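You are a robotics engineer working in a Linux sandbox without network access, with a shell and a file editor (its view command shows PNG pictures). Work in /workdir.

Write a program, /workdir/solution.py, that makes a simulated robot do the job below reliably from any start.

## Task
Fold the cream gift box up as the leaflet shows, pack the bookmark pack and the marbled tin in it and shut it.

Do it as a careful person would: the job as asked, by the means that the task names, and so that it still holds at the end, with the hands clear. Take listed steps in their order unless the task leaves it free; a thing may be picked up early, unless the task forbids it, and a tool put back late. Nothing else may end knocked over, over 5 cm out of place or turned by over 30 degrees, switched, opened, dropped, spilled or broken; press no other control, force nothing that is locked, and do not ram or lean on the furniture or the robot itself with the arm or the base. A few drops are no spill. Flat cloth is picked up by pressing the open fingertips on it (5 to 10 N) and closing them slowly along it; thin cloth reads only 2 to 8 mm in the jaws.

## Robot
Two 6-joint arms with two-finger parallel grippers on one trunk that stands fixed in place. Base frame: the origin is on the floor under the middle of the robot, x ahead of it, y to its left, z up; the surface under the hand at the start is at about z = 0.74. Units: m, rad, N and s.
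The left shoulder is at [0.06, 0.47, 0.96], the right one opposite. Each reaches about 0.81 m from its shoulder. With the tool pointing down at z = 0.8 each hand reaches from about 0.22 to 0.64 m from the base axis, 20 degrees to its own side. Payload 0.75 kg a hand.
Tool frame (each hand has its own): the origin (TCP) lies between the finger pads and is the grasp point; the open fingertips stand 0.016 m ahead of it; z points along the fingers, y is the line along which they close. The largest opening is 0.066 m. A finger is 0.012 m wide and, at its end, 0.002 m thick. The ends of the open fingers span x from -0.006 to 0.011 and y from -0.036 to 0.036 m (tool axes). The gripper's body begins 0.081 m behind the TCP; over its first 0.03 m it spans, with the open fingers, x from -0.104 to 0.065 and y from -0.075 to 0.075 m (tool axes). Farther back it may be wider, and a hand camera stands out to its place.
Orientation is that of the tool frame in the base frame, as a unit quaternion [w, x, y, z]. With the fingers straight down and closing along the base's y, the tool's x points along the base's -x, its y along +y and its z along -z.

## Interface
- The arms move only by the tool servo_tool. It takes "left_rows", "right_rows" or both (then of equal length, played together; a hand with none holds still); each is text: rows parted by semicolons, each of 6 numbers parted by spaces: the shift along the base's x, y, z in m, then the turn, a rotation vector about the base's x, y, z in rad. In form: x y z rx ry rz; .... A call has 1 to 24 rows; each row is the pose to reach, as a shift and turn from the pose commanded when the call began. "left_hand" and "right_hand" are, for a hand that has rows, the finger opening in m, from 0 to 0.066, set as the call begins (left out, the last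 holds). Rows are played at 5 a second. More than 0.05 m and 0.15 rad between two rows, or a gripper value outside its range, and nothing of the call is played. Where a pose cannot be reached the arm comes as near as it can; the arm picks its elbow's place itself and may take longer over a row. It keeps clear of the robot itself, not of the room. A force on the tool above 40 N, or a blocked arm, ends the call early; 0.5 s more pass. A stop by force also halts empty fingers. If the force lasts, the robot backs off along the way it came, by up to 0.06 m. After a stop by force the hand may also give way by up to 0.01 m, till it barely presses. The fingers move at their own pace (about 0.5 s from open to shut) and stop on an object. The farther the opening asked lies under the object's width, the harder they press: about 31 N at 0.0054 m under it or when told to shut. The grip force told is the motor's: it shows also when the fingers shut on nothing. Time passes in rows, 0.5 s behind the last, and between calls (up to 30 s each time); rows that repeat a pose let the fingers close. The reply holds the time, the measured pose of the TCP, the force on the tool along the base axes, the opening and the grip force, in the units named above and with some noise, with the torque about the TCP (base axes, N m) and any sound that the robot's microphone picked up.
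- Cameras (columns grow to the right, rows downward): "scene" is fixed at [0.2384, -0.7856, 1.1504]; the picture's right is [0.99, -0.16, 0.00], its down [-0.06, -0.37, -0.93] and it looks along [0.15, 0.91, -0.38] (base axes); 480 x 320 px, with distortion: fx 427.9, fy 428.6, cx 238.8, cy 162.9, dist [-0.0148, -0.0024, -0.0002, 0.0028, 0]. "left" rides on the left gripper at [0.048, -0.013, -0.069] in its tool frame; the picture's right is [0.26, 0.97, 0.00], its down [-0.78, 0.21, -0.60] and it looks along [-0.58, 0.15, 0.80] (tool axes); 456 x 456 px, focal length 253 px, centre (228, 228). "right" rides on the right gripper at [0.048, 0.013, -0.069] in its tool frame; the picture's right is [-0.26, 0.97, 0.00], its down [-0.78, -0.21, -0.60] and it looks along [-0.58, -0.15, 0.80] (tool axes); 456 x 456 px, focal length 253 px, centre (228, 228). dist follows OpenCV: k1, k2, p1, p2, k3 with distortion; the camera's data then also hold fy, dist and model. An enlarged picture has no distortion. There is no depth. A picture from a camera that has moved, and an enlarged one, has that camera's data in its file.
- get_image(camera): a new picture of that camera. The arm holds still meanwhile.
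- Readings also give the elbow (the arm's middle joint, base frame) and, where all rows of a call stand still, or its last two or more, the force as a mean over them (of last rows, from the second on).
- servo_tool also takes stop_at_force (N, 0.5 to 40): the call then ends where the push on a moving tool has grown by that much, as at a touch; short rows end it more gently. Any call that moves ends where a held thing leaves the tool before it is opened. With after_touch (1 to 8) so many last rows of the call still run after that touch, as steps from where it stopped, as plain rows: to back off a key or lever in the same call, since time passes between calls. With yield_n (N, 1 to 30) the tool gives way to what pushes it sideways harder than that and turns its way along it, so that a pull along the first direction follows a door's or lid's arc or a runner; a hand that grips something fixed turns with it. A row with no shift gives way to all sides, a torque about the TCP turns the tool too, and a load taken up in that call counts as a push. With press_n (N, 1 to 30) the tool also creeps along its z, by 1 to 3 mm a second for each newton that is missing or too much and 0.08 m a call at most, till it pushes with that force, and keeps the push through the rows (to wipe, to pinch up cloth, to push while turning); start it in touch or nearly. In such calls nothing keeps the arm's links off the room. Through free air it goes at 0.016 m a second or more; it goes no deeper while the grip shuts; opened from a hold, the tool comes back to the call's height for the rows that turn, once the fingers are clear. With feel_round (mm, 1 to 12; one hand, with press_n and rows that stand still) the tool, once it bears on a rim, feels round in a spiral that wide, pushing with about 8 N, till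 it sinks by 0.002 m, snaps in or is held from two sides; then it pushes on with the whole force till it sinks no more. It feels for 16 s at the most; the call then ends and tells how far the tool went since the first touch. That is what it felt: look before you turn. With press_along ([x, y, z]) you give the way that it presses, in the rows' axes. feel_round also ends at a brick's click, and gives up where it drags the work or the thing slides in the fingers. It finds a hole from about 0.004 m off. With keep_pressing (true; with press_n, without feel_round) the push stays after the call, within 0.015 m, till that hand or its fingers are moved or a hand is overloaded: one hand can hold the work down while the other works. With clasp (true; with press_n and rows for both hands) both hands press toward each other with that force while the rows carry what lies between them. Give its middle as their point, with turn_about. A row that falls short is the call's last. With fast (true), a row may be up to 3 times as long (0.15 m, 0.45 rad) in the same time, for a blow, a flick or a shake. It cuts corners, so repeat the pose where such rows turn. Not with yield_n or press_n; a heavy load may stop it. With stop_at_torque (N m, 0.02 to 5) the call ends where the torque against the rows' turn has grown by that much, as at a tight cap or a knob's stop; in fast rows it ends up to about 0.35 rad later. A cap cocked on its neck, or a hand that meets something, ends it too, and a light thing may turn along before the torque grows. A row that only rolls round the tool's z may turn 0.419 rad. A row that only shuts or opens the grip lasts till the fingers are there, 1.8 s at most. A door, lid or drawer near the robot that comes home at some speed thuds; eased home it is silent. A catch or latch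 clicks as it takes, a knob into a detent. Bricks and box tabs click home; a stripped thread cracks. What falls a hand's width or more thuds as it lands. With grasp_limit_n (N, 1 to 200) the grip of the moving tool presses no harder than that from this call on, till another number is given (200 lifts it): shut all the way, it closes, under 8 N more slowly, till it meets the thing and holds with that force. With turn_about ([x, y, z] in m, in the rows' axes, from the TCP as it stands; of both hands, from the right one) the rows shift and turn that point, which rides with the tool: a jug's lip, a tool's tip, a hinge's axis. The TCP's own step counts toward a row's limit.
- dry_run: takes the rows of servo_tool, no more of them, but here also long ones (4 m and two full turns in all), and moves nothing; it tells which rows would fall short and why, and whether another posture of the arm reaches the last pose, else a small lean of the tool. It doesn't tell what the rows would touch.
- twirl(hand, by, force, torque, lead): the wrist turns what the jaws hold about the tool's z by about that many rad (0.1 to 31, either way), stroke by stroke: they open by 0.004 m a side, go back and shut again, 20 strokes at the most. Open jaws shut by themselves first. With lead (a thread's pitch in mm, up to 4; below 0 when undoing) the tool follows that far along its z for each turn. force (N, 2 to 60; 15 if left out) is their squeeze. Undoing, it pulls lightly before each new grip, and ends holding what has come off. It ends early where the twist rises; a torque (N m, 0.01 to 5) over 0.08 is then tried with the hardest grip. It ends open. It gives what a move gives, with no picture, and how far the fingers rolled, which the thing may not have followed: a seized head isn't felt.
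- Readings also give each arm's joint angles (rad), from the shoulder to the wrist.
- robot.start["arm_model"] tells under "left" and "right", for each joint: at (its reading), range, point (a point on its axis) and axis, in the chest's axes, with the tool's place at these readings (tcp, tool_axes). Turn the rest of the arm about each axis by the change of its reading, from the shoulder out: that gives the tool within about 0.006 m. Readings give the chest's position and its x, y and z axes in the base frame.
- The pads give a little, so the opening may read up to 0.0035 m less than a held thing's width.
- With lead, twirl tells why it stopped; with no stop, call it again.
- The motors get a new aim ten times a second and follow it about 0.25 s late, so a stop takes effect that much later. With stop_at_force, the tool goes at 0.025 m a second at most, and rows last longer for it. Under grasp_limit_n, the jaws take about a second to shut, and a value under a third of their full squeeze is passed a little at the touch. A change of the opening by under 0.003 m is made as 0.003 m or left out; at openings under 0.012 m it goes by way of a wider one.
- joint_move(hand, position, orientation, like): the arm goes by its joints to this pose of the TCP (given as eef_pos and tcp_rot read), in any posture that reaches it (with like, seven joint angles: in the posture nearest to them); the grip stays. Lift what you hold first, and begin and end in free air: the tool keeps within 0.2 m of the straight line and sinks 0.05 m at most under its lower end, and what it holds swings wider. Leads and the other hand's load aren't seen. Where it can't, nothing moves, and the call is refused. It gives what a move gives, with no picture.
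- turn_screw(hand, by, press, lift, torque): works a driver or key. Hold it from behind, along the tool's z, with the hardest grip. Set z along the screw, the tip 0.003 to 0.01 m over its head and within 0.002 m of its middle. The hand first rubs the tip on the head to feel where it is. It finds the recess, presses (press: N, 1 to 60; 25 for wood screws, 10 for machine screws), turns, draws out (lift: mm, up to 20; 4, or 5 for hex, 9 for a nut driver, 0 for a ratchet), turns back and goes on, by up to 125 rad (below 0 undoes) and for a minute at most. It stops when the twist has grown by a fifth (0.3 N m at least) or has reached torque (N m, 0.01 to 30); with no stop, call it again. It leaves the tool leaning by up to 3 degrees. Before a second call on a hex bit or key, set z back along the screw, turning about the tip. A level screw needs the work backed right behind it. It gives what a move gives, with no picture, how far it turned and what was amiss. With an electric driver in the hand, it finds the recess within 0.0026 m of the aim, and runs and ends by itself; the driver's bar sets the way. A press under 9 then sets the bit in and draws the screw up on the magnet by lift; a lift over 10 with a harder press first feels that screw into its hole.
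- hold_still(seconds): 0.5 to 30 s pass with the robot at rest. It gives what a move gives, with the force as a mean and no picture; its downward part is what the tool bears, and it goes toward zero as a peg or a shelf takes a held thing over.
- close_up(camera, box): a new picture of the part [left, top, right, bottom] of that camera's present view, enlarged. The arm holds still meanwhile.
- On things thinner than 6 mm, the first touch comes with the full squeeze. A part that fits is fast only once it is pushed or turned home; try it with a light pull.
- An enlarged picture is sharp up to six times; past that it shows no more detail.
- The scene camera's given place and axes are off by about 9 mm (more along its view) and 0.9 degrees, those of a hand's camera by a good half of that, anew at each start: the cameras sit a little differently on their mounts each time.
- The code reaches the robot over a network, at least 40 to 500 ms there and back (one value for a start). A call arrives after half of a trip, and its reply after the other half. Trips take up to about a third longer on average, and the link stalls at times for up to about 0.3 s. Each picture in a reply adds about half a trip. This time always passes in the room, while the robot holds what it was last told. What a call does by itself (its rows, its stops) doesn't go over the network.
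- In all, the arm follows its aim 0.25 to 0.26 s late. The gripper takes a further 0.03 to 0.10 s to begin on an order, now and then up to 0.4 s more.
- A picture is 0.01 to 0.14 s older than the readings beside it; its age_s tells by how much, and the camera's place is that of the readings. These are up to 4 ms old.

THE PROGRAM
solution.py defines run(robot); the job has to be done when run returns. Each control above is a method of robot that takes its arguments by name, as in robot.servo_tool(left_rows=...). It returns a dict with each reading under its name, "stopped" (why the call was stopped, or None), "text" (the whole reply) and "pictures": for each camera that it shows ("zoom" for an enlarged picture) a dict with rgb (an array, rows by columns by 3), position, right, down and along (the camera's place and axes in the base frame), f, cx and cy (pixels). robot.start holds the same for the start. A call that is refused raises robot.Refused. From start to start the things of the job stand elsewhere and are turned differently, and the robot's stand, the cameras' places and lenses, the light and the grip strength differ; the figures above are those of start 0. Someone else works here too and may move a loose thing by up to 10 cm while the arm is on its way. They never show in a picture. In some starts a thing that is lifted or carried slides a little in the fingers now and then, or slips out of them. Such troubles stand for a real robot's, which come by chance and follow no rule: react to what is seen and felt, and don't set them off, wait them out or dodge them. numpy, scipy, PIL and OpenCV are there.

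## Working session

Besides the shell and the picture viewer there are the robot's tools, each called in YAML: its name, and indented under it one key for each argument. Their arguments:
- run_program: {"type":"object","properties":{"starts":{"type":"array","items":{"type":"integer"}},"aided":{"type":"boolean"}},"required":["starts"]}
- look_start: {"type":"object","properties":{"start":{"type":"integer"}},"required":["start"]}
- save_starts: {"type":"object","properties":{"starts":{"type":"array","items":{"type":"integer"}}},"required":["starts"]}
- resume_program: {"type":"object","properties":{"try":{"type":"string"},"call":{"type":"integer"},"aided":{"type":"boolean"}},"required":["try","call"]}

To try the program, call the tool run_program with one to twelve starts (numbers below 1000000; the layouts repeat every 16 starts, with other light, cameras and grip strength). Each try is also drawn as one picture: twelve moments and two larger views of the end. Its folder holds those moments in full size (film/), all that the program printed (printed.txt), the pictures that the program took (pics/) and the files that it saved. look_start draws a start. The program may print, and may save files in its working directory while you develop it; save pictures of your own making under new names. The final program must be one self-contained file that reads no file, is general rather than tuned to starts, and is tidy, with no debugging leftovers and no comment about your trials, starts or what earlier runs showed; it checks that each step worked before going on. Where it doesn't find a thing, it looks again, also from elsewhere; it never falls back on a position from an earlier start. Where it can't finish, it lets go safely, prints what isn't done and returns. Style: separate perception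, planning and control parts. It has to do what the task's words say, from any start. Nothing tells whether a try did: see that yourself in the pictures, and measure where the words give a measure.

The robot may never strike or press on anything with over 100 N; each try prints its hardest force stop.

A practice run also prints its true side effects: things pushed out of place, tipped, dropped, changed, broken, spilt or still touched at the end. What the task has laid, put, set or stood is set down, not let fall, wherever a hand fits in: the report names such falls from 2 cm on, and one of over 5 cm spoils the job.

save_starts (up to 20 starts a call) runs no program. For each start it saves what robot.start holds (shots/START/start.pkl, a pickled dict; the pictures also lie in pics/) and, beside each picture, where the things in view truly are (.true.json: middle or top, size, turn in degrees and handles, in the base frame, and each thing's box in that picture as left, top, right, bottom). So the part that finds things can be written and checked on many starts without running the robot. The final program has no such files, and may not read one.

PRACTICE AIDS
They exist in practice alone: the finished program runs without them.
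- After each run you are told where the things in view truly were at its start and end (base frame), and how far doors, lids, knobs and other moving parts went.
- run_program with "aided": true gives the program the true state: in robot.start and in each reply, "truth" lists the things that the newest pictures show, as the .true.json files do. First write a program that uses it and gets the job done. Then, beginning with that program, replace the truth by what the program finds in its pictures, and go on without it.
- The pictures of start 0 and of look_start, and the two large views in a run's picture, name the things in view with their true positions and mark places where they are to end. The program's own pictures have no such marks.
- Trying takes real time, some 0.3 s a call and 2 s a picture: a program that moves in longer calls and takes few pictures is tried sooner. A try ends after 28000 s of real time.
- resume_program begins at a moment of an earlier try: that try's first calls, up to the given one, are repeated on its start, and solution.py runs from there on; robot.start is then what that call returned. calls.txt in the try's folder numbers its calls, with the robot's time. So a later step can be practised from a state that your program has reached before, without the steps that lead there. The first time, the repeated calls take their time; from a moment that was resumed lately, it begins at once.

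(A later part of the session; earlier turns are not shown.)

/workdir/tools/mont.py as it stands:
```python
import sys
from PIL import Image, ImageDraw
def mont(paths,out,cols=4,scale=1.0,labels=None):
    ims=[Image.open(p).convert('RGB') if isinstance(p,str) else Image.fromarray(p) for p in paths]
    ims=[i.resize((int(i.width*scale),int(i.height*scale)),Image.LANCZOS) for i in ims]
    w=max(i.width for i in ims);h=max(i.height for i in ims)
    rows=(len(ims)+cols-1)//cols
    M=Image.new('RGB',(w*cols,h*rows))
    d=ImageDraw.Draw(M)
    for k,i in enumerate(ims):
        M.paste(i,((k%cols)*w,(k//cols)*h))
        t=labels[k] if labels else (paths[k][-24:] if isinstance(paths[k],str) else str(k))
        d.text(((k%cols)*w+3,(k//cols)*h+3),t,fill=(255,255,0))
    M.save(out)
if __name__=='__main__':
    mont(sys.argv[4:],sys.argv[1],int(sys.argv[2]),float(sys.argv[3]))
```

run_program:
  starts: [12]

```text
start 12: the program ran to its end; ended at 1 s after 10 calls; force stops 0; side effects: none; picture: runs/003_start12/film.png
truly, at the start (base frame, m): cream gift box middle [0.387, 0.029, 0.741], turned 2.0 degrees; bookmark pack middle [0.295, -0.261, 0.749], turned -161.0 degrees; cream gift box inside top [0.387, 0.031, 0.743], turned 2.0 degrees; marbled tin middle [0.39, -0.251, 0.75], turned 44.0 degrees; cream gift box back wall middle [0.384, 0.119, 0.741], turned to -0.0 degrees (shut 90.0, open 0.0); cream gift box left back ear middle [0.269, 0.115, 0.741], turned to 0.0 degrees (shut 90.0, open 0.0); cream gift box left side middle [0.272, 0.026, 0.741], turned to 0.0 degrees (shut 90.0, open 0.0); cream gift box lid middle [0.382, 0.204, 0.741], turned to -0.0 degrees (shut 90.0, open 0.0); cream gift box left lid wing middle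 [0.277, 0.204, 0.741], turned to 0.0 degrees (shut 90.0, open 0.0); cream gift box front wall middle [0.389, -0.061, 0.741], turned to -0.0 degrees (shut 90.0, open 0.0); cream gift box right back ear middle [0.499, 0.122, 0.741], turned to 0.0 degrees (shut 90.0, open 0.0); cream gift box left front ear middle [0.274, -0.067, 0.741], turned to -0.0 degrees (shut 90.0, open 0.0); cream gift box right side middle [0.502, 0.032, 0.741], turned to 0.0 degrees (shut 90.0, open 0.0); cream gift box inner wall middle [0.391, -0.115, 0.741], turned to 0.0 degrees (shut 90.0, open 0.0); cream gift box wall top middle [0.39, -0.088, 0.741], turned to -0.0 degrees (shut 90.0, open 0.0); cream gift box right lid wing middle [0.486, 0.21, 0.741], turned to 0.0 degrees (shut 90.0, open 0.0)
truly, at the end (base frame, m): cream gift box middle [0.387, 0.029, 0.741], turned 2.0 degrees; bookmark pack middle [0.295, -0.261, 0.749], turned -161.0 degrees; cream gift box inside top [0.387, 0.031, 0.743], turned 2.0 degrees; marbled tin middle [0.39, -0.251, 0.75], turned 44.0 degrees; cream gift box back wall middle [0.384, 0.119, 0.741], turned to -0.0 degrees (shut 90.0, open 0.0); cream gift box left back ear middle [0.269, 0.115, 0.741], turned to 0.0 degrees (shut 90.0, open 0.0); cream gift box left side middle [0.272, 0.026, 0.741], turned to 0.0 degrees (shut 90.0, open 0.0); cream gift box lid middle [0.382, 0.204, 0.741], turned to -0.0 degrees (shut 90.0, open 0.0); cream gift box left lid wing middle [0.277, 0.204, 0.741], turned to 0.0 degrees (shut 90.0, open 0.0); cream gift box front wall middle [0.389, -0.061, 0.741], turned to -0.0 degrees (shut 90.0, open 0.0); cream gift box right back ear middle [0.499, 0.122, 0.741], turned to 0.0 degrees (shut 90.0, open 0.0);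 cream gift box left front ear middle [0.274, -0.067, 0.741], turned to -0.0 degrees (shut 90.0, open 0.0); cream gift box right side middle [0.502, 0.032, 0.741], turned to 0.0 degrees (shut 90.0, open 0.0); cream gift box inner wall middle [0.391, -0.115, 0.741], turned to 0.0 degrees (shut 90.0, open 0.0); cream gift box wall top middle [0.39, -0.088, 0.741], turned to -0.0 degrees (shut 90.0, open 0.0); cream gift box right lid wing middle [0.486, 0.21, 0.741], turned to 0.0 degrees (shut 90.0, open 0.0)
truly, parts that move: cream gift box back wall turns from 90 (shut) to 0 (open) degrees: -0 at the start, -0 to -0 on the way, -0 at the end; cream gift box left back ear turns from 90 (shut) to 0 (open) degrees: 0 at the start, 0 to 0 on the way, 0 at the end; cream gift box left side turns from 90 (shut) to 0 (open) degrees: 0 at the start, 0 to 0 on the way, 0 at the end; cream gift box lid turns from 90 (shut) to 0 (open) degrees: -0 at the start, -0 to -0 on the way, -0 at the end; cream gift box left lid wing turns from 90 (shut) to 0 (open) degrees: 0 at the start, 0 to 0 on the way, 0 at the end; cream gift box front wall turns from 90 (shut) to 0 (open) degrees: -0 at the start, -0 to -0 on the way, -0 at the end; cream gift box right back ear turns from 90 (shut) to 0 (open) degrees: 0 at the start, 0 to 0 on the way, 0 at the end; cream gift box left front ear turns from 90 (shut) to 0 (open) degrees: -0 at the start, -0 to -0 on the way, -0 at the end
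```

```bash
cd /workdir; python3 tools/mont.py tmp/m.png 3 1.3 $(ls runs/003_start12/pics/*zoom*.png | head -9)
python3 - <<'E'
import json,numpy as np
acc={}
for i in range(16):
    T={}
    for c in ['scene','left','right']:
        for t in json.load(open(f'shots/{i}/pics/000_{c}.true.json'))['things']: T[t['name']]=t
    b=T['cream gift box']; 
    # better yaw from parts
    c=np.array(b['centre']); y=np.radians(b['yaw'])
    if 'cream gift box lid' in T and 'cream gift box inner wall' in T:
        d=np.array(T['cream gift box lid']['centre'])-np.array(T['cream gift box inner wall']['centre']); y=np.arctan2(d[1],d[0])-np.pi/2
    R=np.array([[np.cos(y),-np.sin(y),0],[np.sin(y),np.cos(y),0],[0,0,1]])
    for n,t in T.items():
        for k in ['centre','pivot','handles','axis','top']:
            if k in t and 'box' in n:
                v=np.array(t[k]).reshape(-1)
                acc.setdefault((n,k),[]).append(R.T@(v-(c if k!='axis' else 0)))
for k in sorted(acc): print(k[0][15:],k[1],np.round(np.mean(acc[k],0)*1000,1),len(acc[k]), np.round(np.std(acc[k],0)*1000,1))
E
```

```text
 centre [0. 0. 0.] 16 [0. 0. 0.]
back wall axis [1000.1   -1.1    0. ] 16 [2.8 2.8 0. ]
back wall centre [-0.  90.2  0. ] 16 [0.4 0.4 0. ]
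back wall pivot [ 0.  66.6  0. ] 16 [0.3 0.5 0. ]
front wall axis [-1000.1     1.1     0. ] 16 [2.8 2.8 0. ]
front wall centre [ -0.1 -90.3   0.1] 16 [0.4 0.3 0.2]
front wall pivot [  0.1 -66.6   0. ] 16 [0.4 0.4 0. ]
inner wall axis [-1000.1     1.1     0. ] 16 [2.8 2.8 0. ]
inner wall centre [-0.000e+00 -1.437e+02  1.000e-01] 16 [0.3 0.4 0.2]
inner wall handles [-2.000e-01 -1.586e+02  1.000e-01] 16 [0.4 0.5 0.2]
inner wall pivot [-2.000e-01 -1.204e+02  1.000e-01] 16 [0.3 0.4 0.2]
inside top [0.1 1.8 2. ] 16 [0.4 0.4 0. ]
left back ear axis [1000.1   -1.1    0. ] 16 [2.8 2.8 0. ]
left back ear centre [-114.9   89.8    0. ] 16 [0.4 0.5 0. ]
left back ear handles [-105.4  109.8    0. ] 16 [0.3 0.5 0. ]
left back ear pivot [-115.8   63.4    0. ] 16 [0.4 0.4 0. ]
left front ear axis [-1.e+03  5.e-01  0.e+00] 12 [2.5 2.8 0. ]
left front ear centre [-1.149e+02 -9.230e+01  1.000e-01] 12 [0.4 0.5 0.3]
left front ear handles [-1.054e+02 -1.150e+02  1.000e-01] 12 [0.4 0.4 0.3]
left front ear pivot [-115.6  -63.1    0. ] 12 [0.3 0.6 0. ]
left lid wing axis [5.0000e-01 1.0004e+03 0.0000e+00] 13 [2.7 2.6 0. ]
left lid wing centre [-104.4  178.2    0. ] 13 [0.4 0.4 0. ]
left lid wing handles [-118.  189.    0.] 13 [0.4 0.5 0. ]
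left lid wing pivot [-87.  175.4   0. ] 13 [0.4 0.5 0. ]
left side axis [   1.1 1000.1    0. ] 16 [2.8 2.8 0. ]
left side centre [-115.2    0.     0. ] 16 [0.3 0.4 0. ]
left side pivot [-91.5   0.    0. ] 16 [0.3 0.5 0. ]
lid axis [1000.1   -1.1    0. ] 16 [2.8 2.8 0. ]
lid centre [ -0.  175.2   0. ] 16 [0.3 0.4 0. ]
lid pivot [1.000e-01 1.136e+02 0.000e+00] 16 [0.4 0.5 0. ]
lid flap axis [998.6  -3.7   0. ] 4 [2.9 0.9 0. ]
lid flap centre [  0.4 256.1   0. ] 4 [0.2 0.3 0. ]
lid flap handles [  0.3 267.6   0. ] 4 [0.2 0.2 0. ]
lid flap pivot [1.000e-01 2.365e+02 0.000e+00] 4 [0.4 0.3 0. ]
right back ear axis [999.8  -1.1   0. ] 15 [2.7 2.9 0. ]
right back ear centre [115.1  89.6   0. ] 15 [0.4 0.4 0. ]
right back ear handles [110.7 109.7   0. ] 15 [0.4 0.4 0. ]
right back ear pivot [115.9  63.1   0. ] 15 [0.4 0.4 0. ]
right front ear axis [-1000.3     1.1     0. ] 14 [2.9 2.8 0. ]
right front ear centre [115.  -92.5   0. ] 14 [0.4 0.4 0. ]
right front ear handles [ 110.5 -115.2    0. ] 14 [0.3 0.4 0. ]
right front ear pivot [115.7 -63.3   0. ] 14 [0.3 0.5 0. ]
right lid wing axis [  -2.1 -999.8    0. ] 6 [2.4 3.2 0. ]
right lid wing centre [104.4 178.    0. ] 6 [0.4 0.3 0. ]
right lid wing handles [118.2 189.    0. ] 6 [0.4 0.4 0. ]
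right lid wing pivot [ 86.9 175.3   0. ] 6 [0.2 0.3 0. ]
right side axis [-9.0000e-01 -1.0003e+03  0.0000e+00] 15 [2.8 2.8 0. ]
right side centre [115.2  -0.    0. ] 15 [0.4 0.4 0. ]
right side pivot [91.5 -0.   0. ] 15 [0.4 0.5 0. ]
wall top axis [-1000.1     1.1     0. ] 16 [2.8 2.8 0. ]
wall top centre [-1.000e-01 -1.171e+02  1.000e-01] 16 [0.3 0.5 0.2]
wall top pivot [ 0.000e+00 -1.137e+02  1.000e-01] 16 [0.3 0.5 0.2]
```

View /workdir/tmp/m.png

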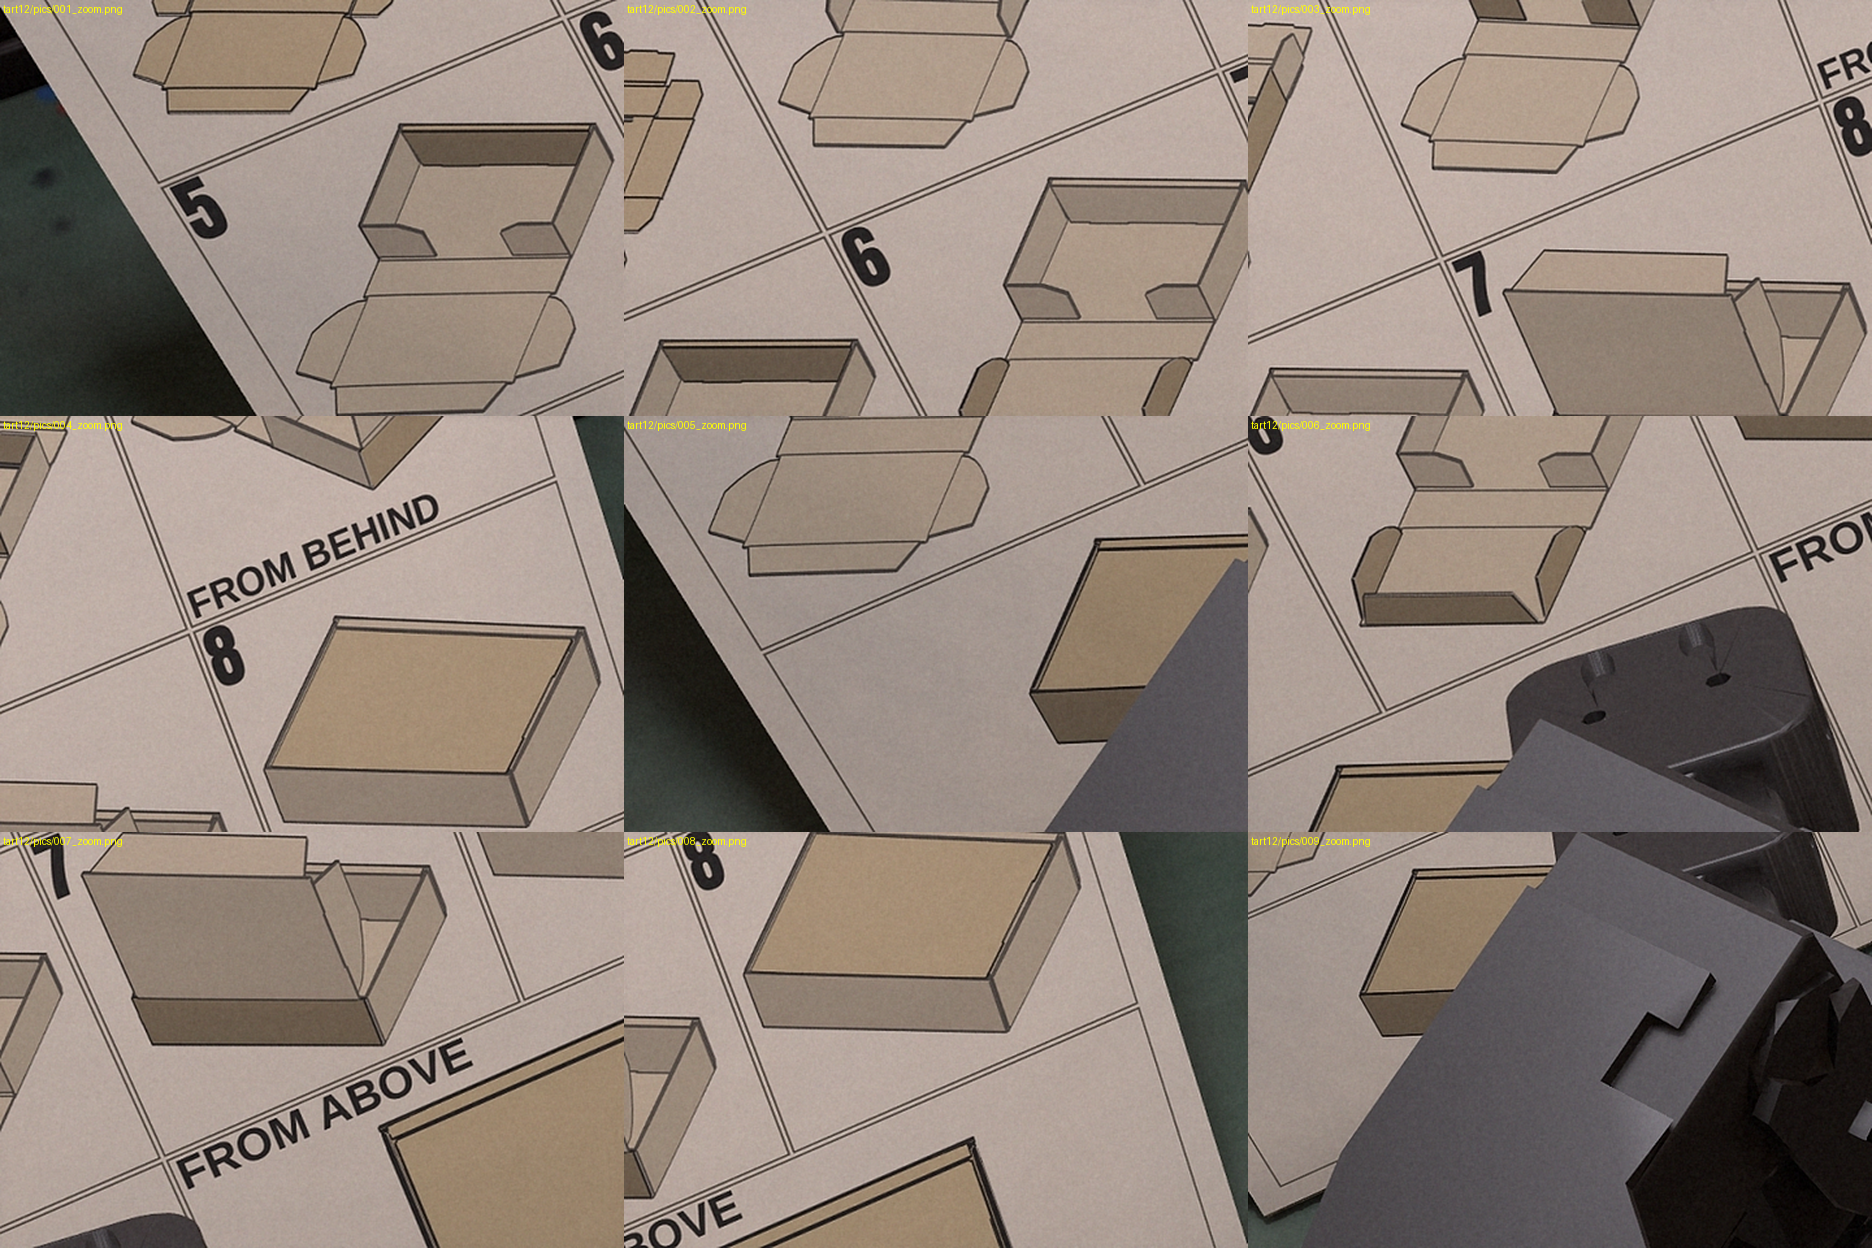

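```bash
cd /workdir; cat > tools/rect.py <<'E'
import json,numpy as np,cv2
from PIL import Image
def load(p):
    c=json.load(open(p[:-4]+'.json')); c['rgb']=np.array(Image.open(p).convert('RGB')); return c
def proj(c,P):
    d=P-np.array(c['position'])
    x=d@np.array(c['right']);y=d@np.array(c['down']);z=d@np.array(c['along'])
    return np.stack([c['cx']+c['f']*x/z,c['cy']+c.get('fy',c['f'])*y/z],-1)
def rect(c,ctr,yaw,xr=(-160,160),yr=(-190,300),s=3,z=0.743):
    xs=np.arange(xr[0],xr[1],1/s);ys=np.arange(yr[1],yr[0],-1/s)
    X,Y=np.meshgrid(xs/1000,ys/1000);y=np.radians(yaw)
    P=np.stack([ctr[0]+X*np.cos(y)-Y*np.sin(y),ctr[1]+X*np.sin(y)+Y*np.cos(y),X*0+z],-1)
    uv=proj(c,P).astype(np.float32)
    return cv2.remap(c['rgb'],uv[...,0],uv[...,1],cv2.INTER_CUBIC)
E
cat > solution.py <<'E'
import numpy as np
def run(robot):
    for b in [[170,120,290,200],[170,180,290,260],[120,200,240,280],[130,250,250,320],[200,150,320,230],[180,230,300,310]]:
        r=robot.close_up(camera='scene',box=b)
    for b in [[0,0,70,60],[40,0,110,47],[80,0,150,47],[130,0,200,47]]:
        pass
E
python3 - <<'E'
import sys;sys.path.insert(0,'tools')
from rect import *
c=load('runs/002_start13/pics/004_zoom.png')
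im=rect(c,(0.53,0.281),-38.2,s=3)
for x in range(-160,160,20):
    cv2.line(im,((x+160)*3,0),((x+160)*3,12),(255,255,0));cv2.putText(im,str(x),((x+160)*3,24),0,0.4,(255,255,0))
for y in range(-180,300,20):
    cv2.line(im,(0,(300-y)*3),(12,(300-y)*3),(255,255,0));cv2.putText(im,str(y),(14,(300-y)*3),0,0.4,(255,255,0))
Image.fromarray(im).save('tmp/m.png')
E
```

```text
(no output)
```

View /workdir/tmp/m.png

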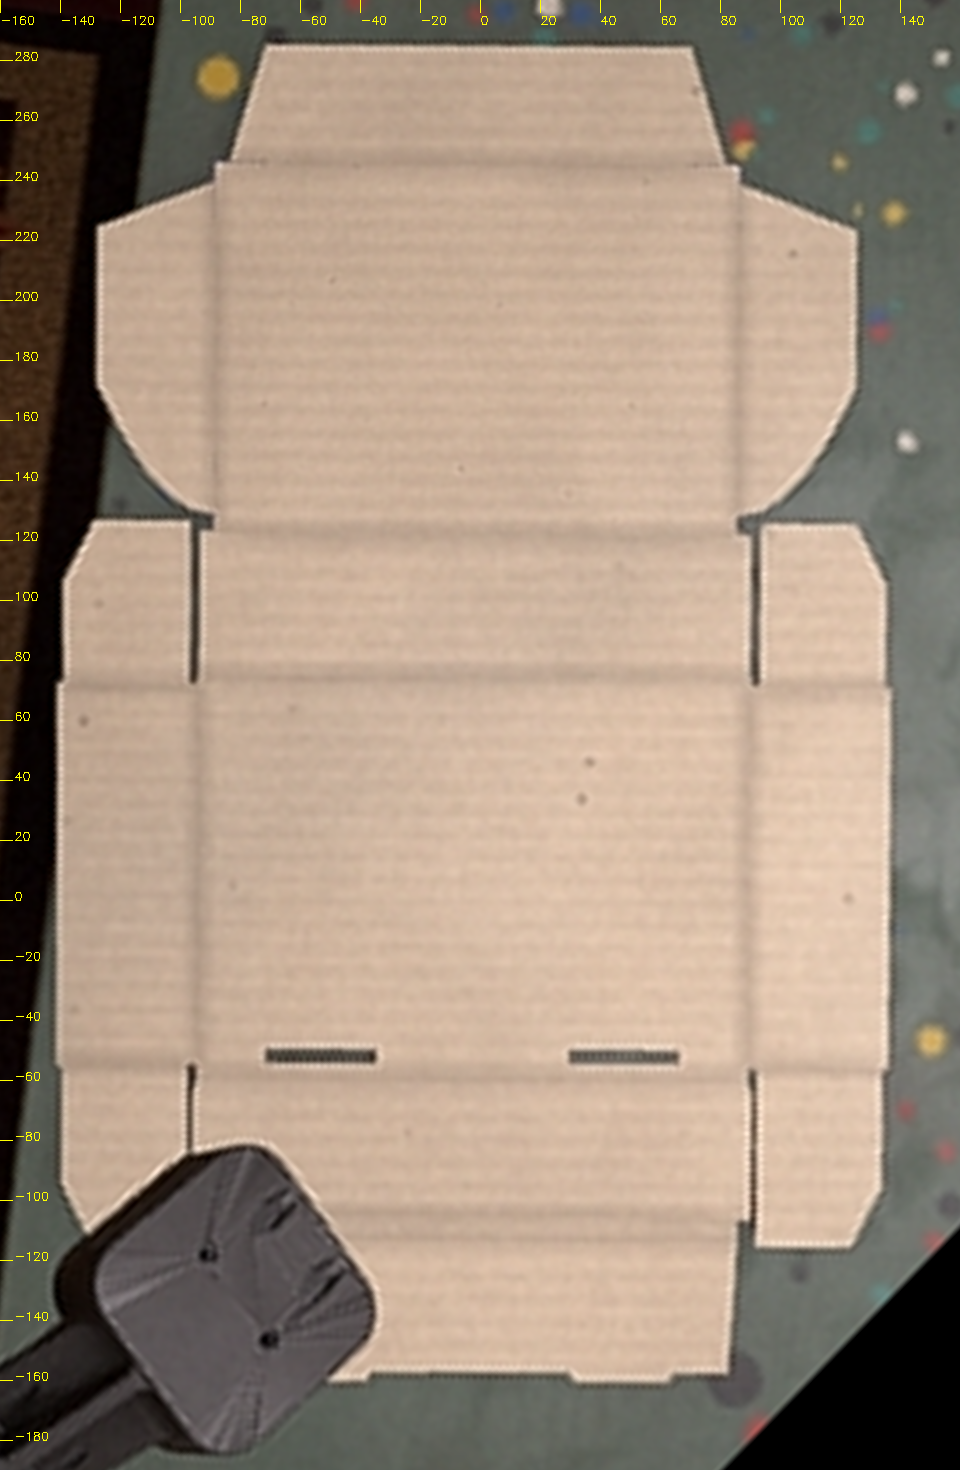

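```bash
cd /workdir; mkdir -p dev; cat > dev/base0.py <<'E'
import numpy as np, pickle, cv2
from scipy.spatial.transform import Rotation as Rot
np.set_printoptions(precision=4, suppress=True, linewidth=200)
def rv(v): return Rot.from_rotvec(np.asarray(v,float)).as_matrix()
def logR(R): return Rot.from_matrix(R).as_rotvec()
def qmat(q): return Rot.from_quat([q[1],q[2],q[3],q[0]]).as_matrix()
def Rz(a): return rv([0,0,a])
def Ry(a): return rv([0,a,0])
def Rx(a): return rv([a,0,0])
D=np.pi/180
DOWN=np.diag([-1.,1,-1])
SH={'left':np.array([0.06,0.47,0.96]),'right':np.array([0.06,-0.47,0.96])}
def tool(az,tilt,roll=0):
    "fingers point down, leaning towards azimuth az by tilt; roll 0: tool x opposite to az"
    return Rz(az)@Ry(-tilt)@DOWN@Rz(roll)
class Bot:
    def __init__(s,robot):
        s.r=robot; s.last=robot.start; s.log=[]
        s.cmd={h:s.pose(h) for h in ('left','right')}
    def pose(s,h): return np.array(s.last[h+'_eef_pos']),qmat(s.last[h+'_tcp_rot'])
    def call(s,name,**k):
        r=getattr(s.r,name)(**k)
        if 'left_eef_pos' in r: s.last=r
        s.log.append((name,k,{a:b for a,b in r.items()},{h:(p.copy(),R.copy()) for h,(p,R) in s.cmd.items()}))
        return r
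    def save(s): pickle.dump((dict(s.r.start),s.log),open('log.pkl','wb'))
    def move(s,step=0.04,astep=0.14,hands={},hold=0,**k):
        goals={h:k.pop(h) for h in ('left','right') if h in k}
        goals={h:(g if isinstance(g,list) else [g]) for h,g in goals.items()}
        n=max(len(g) for g in goals.values())
        path={h:[] for h in goals}; cur={h:s.cmd[h] for h in goals}
        for i in range(n):
            nx={h:g[min(i,len(g)-1)] for h,g in goals.items()}
            m=max(max(int(np.ceil(np.linalg.norm(nx[h][0]-cur[h][0])/step)),int(np.ceil(np.linalg.norm(logR(nx[h][1]@cur[h][1].T))/astep)),1) for h in goals)
            for h in goals:
                w=logR(nx[h][1]@cur[h][1].T)
                for j in range(1,m+1): path[h].append((cur[h][0]+(nx[h][0]-cur[h][0])*j/m,rv(w*j/m)@cur[h][1]))
            cur=nx
        for h in goals: path[h]+= [path[h][-1]]*hold
        N=len(next(iter(path.values())))
        for a in range(0,N,24):
            kw=dict(k)
            for h in goals:
                p0,R0=s.cmd[h]
                kw[h+'_rows']=';'.join(' '.join('%.5f'%v for v in np.r_[p-p0,logR(R@R0.T)]) for p,R in path[h][a:a+24])
                if h in hands: kw[h+'_hand']=hands[h]
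            for h in goals: s.cmd[h]=path[h][a:a+24][-1]
            r=s.call('servo_tool',**kw)
            if r['stopped']:
                print('STOP',r['stopped'])
                for h in goals: s.cmd[h]=s.pose(h)
                break
        return r
    def err(s,h):
        p,R=s.pose(h); return (p-s.cmd[h][0])*1000,logR(R@s.cmd[h][1].T)/D
    def truth(s):
        return {t['name'].replace('cream gift box','').strip() or 'box':t for t in s.last['truth']}
    def angles(s):
        T=s.truth()
        return ' '.join('%s=%g'%(''.join(w[0] for w in n.split()) if n!='lid flap' else 'flap',t['now']) for n,t in sorted(T.items()) if 'now' in t and abs(t['now'])>0.5)+(' box %s %s tilt %s'%(T['box']['centre'],T['box']['yaw'],T['box']['tilt']) if 'box' in T else '')
E
cat > dev/e1.py <<'E'
def run(robot):
    b=Bot(robot)
    print(type(robot.start['truth']))
    T=b.truth(); c=np.array(T['box']['centre'])
    try:
      for h,o in (('left','right'),('right','left')):
        sg=1 if h=='left' else -1
        b.move(**{o:(np.array([0.3,-sg*0.36,1.0]),tool(sg*30*D,0))})
        for dx,dy,z,tilt,roll in [(-.03,.06,.93,0,0),(-.03,.06,.88,15,0),(-.03,.06,.88,15,-60),(-.03,.06,.88,15,60),(0,0,.86,30,90),(0,0,.86,30,150),(0.03,0,.86,30,170),(0.03,0.08,.88,0,170),(0.0,0.08,.88,0,90),(-.03,.06,.93,0,0),(-.03,.16,.9,-15,0),(-.03,.06,.93,0,0)]:
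            p=np.array([c[0]+dx,c[1]+sg*dy,z]); d=p-SH[h]; az=np.arctan2(d[1],d[0])
            b.move(**{h:(p,tool(az,tilt*D,sg*roll*D))})
            print(h,b.last['time'],*b.err(h),b.last[h+'_ft_force'],b.last[h+'_joint angles'])
            b.call('get_image',camera=h)
    finally: b.save()
E
cat dev/base0.py dev/e1.py > solution.py
```

```text
(no output)
```

run_program:
  starts: [12]
  aided: true

```text
start 12: the program ran to its end; ended at 53 s after 50 calls; force stops 0; side effects: none; picture: runs/004_start12/film.png
truly, at the start (base frame, m): cream gift box middle [0.387, 0.029, 0.741], turned 2.0 degrees; bookmark pack middle [0.295, -0.261, 0.749], turned -161.0 degrees; cream gift box inside top [0.387, 0.031, 0.743], turned 2.0 degrees; marbled tin middle [0.39, -0.251, 0.75], turned 44.0 degrees; cream gift box back wall middle [0.384, 0.119, 0.741], turned to -0.0 degrees (shut 90.0, open 0.0); cream gift box left back ear middle [0.269, 0.115, 0.741], turned to 0.0 degrees (shut 90.0, open 0.0); cream gift box left side middle [0.272, 0.026, 0.741], turned to 0.0 degrees (shut 90.0, open 0.0); cream gift box lid middle [0.382, 0.204, 0.741], turned to -0.0 degrees (shut 90.0, open 0.0); cream gift box left lid wing middle [0.277, 0.204, 0.741], turned to 0.0 degrees (shut 90.0, open 0.0); cream gift box front wall middle [0.389, -0.061, 0.741], turned to -0.0 degrees (shut 90.0, open 0.0); cream gift box right back ear middle [0.499, 0.122, 0.741], turned to 0.0 degrees (shut 90.0, open 0.0); cream gift box left front ear middle [0.274, -0.067, 0.741], turned to -0.0 degrees (shut 90.0, open 0.0); cream gift box right side middle [0.502, 0.032, 0.741], turned to 0.0 degrees (shut 90.0, open 0.0); cream gift box inner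 wall middle [0.391, -0.115, 0.741], turned to 0.0 degrees (shut 90.0, open 0.0); cream gift box wall top middle [0.39, -0.088, 0.741], turned to -0.0 degrees (shut 90.0, open 0.0); cream gift box right lid wing middle [0.486, 0.21, 0.741], turned to 0.0 degrees (shut 90.0, open 0.0)
truly, at the end (base frame, m): cream gift box middle [0.387, 0.029, 0.741], turned 2.0 degrees; bookmark pack middle [0.295, -0.261, 0.749], turned -161.0 degrees; cream gift box inside top [0.387, 0.031, 0.743], turned 2.0 degrees; marbled tin middle [0.39, -0.251, 0.75], turned 44.0 degrees; cream gift box front wall middle [0.389, -0.061, 0.741], turned to -0.0 degrees (shut 90.0, open 0.0); cream gift box wall top middle [0.39, -0.088, 0.741], turned to -0.0 degrees (shut 90.0, open 0.0); cream gift box left front ear middle [0.274, -0.067, 0.741], turned to -0.0 degrees (shut 90.0, open 0.0); cream gift box inner wall middle [0.391, -0.115, 0.741], turned to 0.0 degrees (shut 90.0, open 0.0); cream gift box left side middle [0.272, 0.026, 0.741], turned to 0.0 degrees (shut 90.0, open 0.0); cream gift box right front ear middle [0.504, -0.06, 0.741], turned to -0.0 degrees (shut 90.0, open 0.0); cream gift box back wall middle [0.384, 0.119, 0.741], turned to -0.0 degrees (shut 90.0, open 0.0); cream gift box right side middle [0.502, 0.032, 0.741], turned to 0.0 degrees (shut 90.0, open 0.0); cream gift box left back ear middle [0.269, 0.115, 0.741], turned to 0.0 degrees (shut 90.0, open 0.0); cream gift box right back ear middle [0.499, 0.122, 0.741], turned to 0.0 degrees (shut 90.0, open 0.0); cream gift box lid flap middle [0.379, 0.285, 0.741], turned to 0.0 degrees (shut 90.0, open 0.0); cream gift box lid middle [0.382, 0.204, 0.741], turned to -0.0 degrees (shut 90.0, open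 0.0)
truly, parts that move: cream gift box back wall turns from 90 (shut) to 0 (open) degrees: -0 at the start, -0 to -0 on the way, -0 at the end; cream gift box left back ear turns from 90 (shut) to 0 (open) degrees: 0 at the start, 0 to 0 on the way, 0 at the end; cream gift box left side turns from 90 (shut) to 0 (open) degrees: 0 at the start, 0 to 0 on the way, 0 at the end; cream gift box lid turns from 90 (shut) to 0 (open) degrees: -0 at the start, -0 to -0 on the way, -0 at the end; cream gift box left lid wing turns from 90 (shut) to 0 (open) degrees: 0 at the start, 0 to 0 on the way, 0 at the end; cream gift box front wall turns from 90 (shut) to 0 (open) degrees: -0 at the start, -0 to -0 on the way, -0 at the end; cream gift box right back ear turns from 90 (shut) to 0 (open) degrees: 0 at the start, 0 to 0 on the way, 0 at the end; cream gift box left front ear turns from 90 (shut) to 0 (open) degrees: -0 at the start, -0 to -0 on the way, -0 at the end
] [0.7717 2.2087 0.0759] [-2.8, 3.5, -0.3] [0.899, 0.387, 0.0, 1.674, 0.028, 0.855, -1.068]
left 12.3 [-3.3  6.7  1.4] [ 1.9235  2.0569 -0.3462] [-4.9, 7.0, 2.3] [0.925, 0.494, 0.0, 1.628, 0.026, 0.545, -1.602]
left 14.6 [-1.6  5.   1.3] [2.0006 1.4153 0.6564] [-2.5, 3.6, 1.1] [0.932, 0.499, 0.0, 1.623, -0.014, 0.538, -2.599]
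left 15.9 [-4.3  3.7  1.1] [2.1049 0.8026 0.5564] [-6.0, 8.2, 1.7] [0.901, 0.548, 0.0, 1.536, -0.04, 0.571, -2.923]
left 17.4 [-3.1  2.3  2.2] [1.8072 0.3869 0.153 ] [-8.3, 8.6, -1.2] [0.798, 0.62, 0.0, 1.25, -0.016, 1.3, -2.953]
left 20.1 [-0.7  3.6 -7.6] [ 1.8409  2.5521 -0.0793] [9.4, -9.8, -2.6] [0.827, 0.579, 0.0, 1.354, 0.01, 1.262, -1.585]
left 23.0 [ -1.9   3.3 -11.1] [ 0.9031  2.1103 -0.2984] [2.0, -2.5, -5.5] [0.901, 0.501, 0.0, 1.328, 0.019, 1.349, -0.019]
left 24.3 [ 0.8  0.2 -3.4] [-0.2575  1.1726  0.4148] [8.8, -8.4, -3.1] [0.749, 0.457, 0.0, 1.503, 0.016, 1.457, -0.009]
left 25.6 [-3.   4.9  2.3] [-0.2179  1.3816  0.1112] [-6.1, 8.0, 0.3] [0.899, 0.466, 0.0, 1.337, 0.021, 1.351, -0.014]
right 30.3 [-0.2 -3.9  0. ] [ 0.2436  0.5185 -0.3817] [-7.7, -12.3, -3.0] [0.969, 0.651, 0.0, 1.03, 0.01, 1.464, -0.003]
right 31.4 [  0.6  -3.3 -10.6] [-1.0805  1.3197 -0.302 ] [8.0, 11.1, -3.5] [0.969, 0.548, 0.0, 1.44, 0.012, 0.922, -0.009]
right 33.7 [  0.   -3.8 -10.6] [-1.4363  0.1101 -0.2865] [5.7, 7.3, -2.4] [0.977, 0.543, 0.0, 1.45, -0.017, 0.911, 1.059]
right 37.4 [-3.  -3.7 -8.6] [-1.0405  1.9216  0.2877] [0.5, 0.1, -2.1] [0.97, 0.541, 0.0, 1.443, 0.023, 0.929, -1.068]
right 39.2 [-1.8 -5.  -2. ] [-1.2466  1.8064  0.662 ] [-5.9, -9.0, 0.8] [0.981, 0.642, 0.0, 1.377, 0.04, 0.634, -1.614]
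right 41.5 [ 0.2 -4.5 -1.6] [-1.8397  1.6156 -0.4903] [-4.7, -7.9, 0.6] [0.986, 0.649, 0.0, 1.361, 0.003, 0.648, -2.618]
right 42.8 [-2.9 -4.  -2.2] [-1.9212  1.4283 -0.2581] [-7.1, -11.3, 0.8] [0.951, 0.703, 0.0, 1.264, -0.005, 0.695, -2.96]
right 44.4 [-1.5 -1.7 -0.6] [-1.7286  1.0826  0.0556] [-12.5, -12.8, -1.4] [0.867, 0.812, 0.0, 0.909, -0.005, 1.456, -2.965]
right 47.1 [  1.4  -3.3 -12.5] [-1.4253  2.5507 -0.0966] [12.3, 15.2, -1.4] [0.895, 0.75, 0.0, 1.061, 0.019, 1.379, -1.587]
right 50.2 [ -0.2  -3.6 -14. ] [-1.2109  1.3035  0.0293] [-0.6, -0.9, -5.6] [0.97, 0.684, 0.0, 1.019, 0.007, 1.47, -0.009]
right 51.5 [ 0.7  0.3 -8.6] [-0.1525  0.569  -0.0864] [10.3, 10.9, -1.9] [0.848, 0.6, 0.0, 1.276, 0.005, 1.538, -0.005]
right 52.7 [-1.5 -4.7  0. ] [-0.2212  0.6611  0.0293] [-7.7, -11.1, -1.2] [0.97, 0.651, 0.0, 1.03, 0.007, 1.471, -0.007]
```

```bash
cd /workdir; d=$(ls -d runs/* | tail -1); cat $d/printed.txt; ls $d; python3 tools/mont.py tmp/m.png 6 0.7 $(ls $d/pics/*.png | tail -24)
```

```text
<class 'list'>
left 3.6 [-0.6  0.9  6.6] [-0.6228  0.8145  0.2142] [0.4, -2.2, 4.1] [0.902, 0.469, 0.0, 1.318, 0.017, 1.356, -0.007]
left 4.7 [-2.7  3.2 -4.9] [ 0.5152  1.9524 -0.3001] [6.6, -8.9, -3.3] [0.899, 0.394, 0.0, 1.681, 0.031, 0.834, -0.031]
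left 6.9 [-1.4  4.1 -6. ] [ 0.5978  0.4621 -0.3091] [3.5, -3.7, -3.1] [0.906, 0.387, 0.0, 1.698, 0.002, 0.808, 1.037]
left 10.6 [-3.2  3.8 -0.3] [0.7717 2.2087 0.0759] [-2.8, 3.5, -0.3] [0.899, 0.387, 0.0, 1.674, 0.028, 0.855, -1.068]
left 12.3 [-3.3  6.7  1.4] [ 1.9235  2.0569 -0.3462] [-4.9, 7.0, 2.3] [0.925, 0.494, 0.0, 1.628, 0.026, 0.545, -1.602]
left 14.6 [-1.6  5.   1.3] [2.0006 1.4153 0.6564] [-2.5, 3.6, 1.1] [0.932, 0.499, 0.0, 1.623, -0.014, 0.538, -2.599]
left 15.9 [-4.3  3.7  1.1] [2.1049 0.8026 0.5564] [-6.0, 8.2, 1.7] [0.901, 0.548, 0.0, 1.536, -0.04, 0.571, -2.923]
left 17.4 [-3.1  2.3  2.2] [1.8072 0.3869 0.153 ] [-8.3, 8.6, -1.2] [0.798, 0.62, 0.0, 1.25, -0.016, 1.3, -2.953]
left 20.1 [-0.7  3.6 -7.6] [ 1.8409  2.5521 -0.0793] [9.4, -9.8, -2.6] [0.827, 0.579, 0.0, 1.354, 0.01, 1.262, -1.585]
left 23.0 [ -1.9   3.3 -11.1] [ 0.9031  2.1103 -0.2984] [2.0, -2.5, -5.5] [0.901, 0.501, 0.0, 1.328, 0.019, 1.349, -0.019]
left 24.3 [ 0.8  0.2 -3.4] [-0.2575  1.1726  0.4148] [8.8, -8.4, -3.1] [0.749, 0.457, 0.0, 1.503, 0.016, 1.457, -0.009]
left 25.6 [-3.   4.9  2.3] [-0.2179  1.3816  0.1112] [-6.1, 8.0, 0.3] [0.899, 0.466, 0.0, 1.337, 0.021, 1.351, -0.014]
right 30.3 [-0.2 -3.9  0. ] [ 0.2436  0.5185 -0.3817] [-7.7, -12.3, -3.0] [0.969, 0.651, 0.0, 1.03, 0.01, 1.464, -0.003]
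right 31.4 [  0.6  -3.3 -10.6] [-1.0805  1.3197 -0.302 ] [8.0, 11.1, -3.5] [0.969, 0.548, 0.0, 1.44, 0.012, 0.922, -0.009]
right 33.7 [  0.   -3.8 -10.6] [-1.4363  0.1101 -0.2865] [5.7, 7.3, -2.4] [0.977, 0.543, 0.0, 1.45, -0.017, 0.911, 1.059]
right 37.4 [-3.  -3.7 -8.6] [-1.0405  1.9216  0.2877] [0.5, 0.1, -2.1] [0.97, 0.541, 0.0, 1.443, 0.023, 0.929, -1.068]
right 39.2 [-1.8 -5.  -2. ] [-1.2466  1.8064  0.662 ] [-5.9, -9.0, 0.8] [0.981, 0.642, 0.0, 1.377, 0.04, 0.634, -1.614]
right 41.5 [ 0.2 -4.5 -1.6] [-1.8397  1.6156 -0.4903] [-4.7, -7.9, 0.6] [0.986, 0.649, 0.0, 1.361, 0.003, 0.648, -2.618]
right 42.8 [-2.9 -4.  -2.2] [-1.9212  1.4283 -0.2581] [-7.1, -11.3, 0.8] [0.951, 0.703, 0.0, 1.264, -0.005, 0.695, -2.96]
right 44.4 [-1.5 -1.7 -0.6] [-1.7286  1.0826  0.0556] [-12.5, -12.8, -1.4] [0.867, 0.812, 0.0, 0.909, -0.005, 1.456, -2.965]
right 47.1 [  1.4  -3.3 -12.5] [-1.4253  2.5507 -0.0966] [12.3, 15.2, -1.4] [0.895, 0.75, 0.0, 1.061, 0.019, 1.379, -1.587]
right 50.2 [ -0.2  -3.6 -14. ] [-1.2109  1.3035  0.0293] [-0.6, -0.9, -5.6] [0.97, 0.684, 0.0, 1.019, 0.007, 1.47, -0.009]
right 51.5 [ 0.7  0.3 -8.6] [-0.1525  0.569  -0.0864] [10.3, 10.9, -1.9] [0.848, 0.6, 0.0, 1.276, 0.005, 1.538, -0.005]
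right 52.7 [-1.5 -4.7  0. ] [-0.2212  0.6611  0.0293] [-7.7, -11.1, -1.2] [0.97, 0.651, 0.0, 1.03, 0.007, 1.471, -0.007]
calls.txt
film
film.png
log.pkl
pics
printed.txt
solution.py
```

```bash
cd /workdir; d=$(ls -d runs/* | tail -1); ls $d/pics | wc -l;  python3 tools/mont.py tmp/m.png 6 0.7 $(ls $d/pics/*.png | tail -24); stat -c '%y %n' $d/* 
```

```text
54
1970-01-01 00:00:00.000000000 +0000 runs/004_start12/calls.txt
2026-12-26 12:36:14.669634487 +0000 runs/004_start12/film
1970-01-01 00:00:00.000000000 +0000 runs/004_start12/film.png
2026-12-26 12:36:03.889634033 +0000 runs/004_start12/log.pkl
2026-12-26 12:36:03.863004206 +0000 runs/004_start12/pics
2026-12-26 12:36:02.963225132 +0000 runs/004_start12/printed.txt
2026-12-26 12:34:22.940000090 +0000 runs/004_start12/solution.py
```

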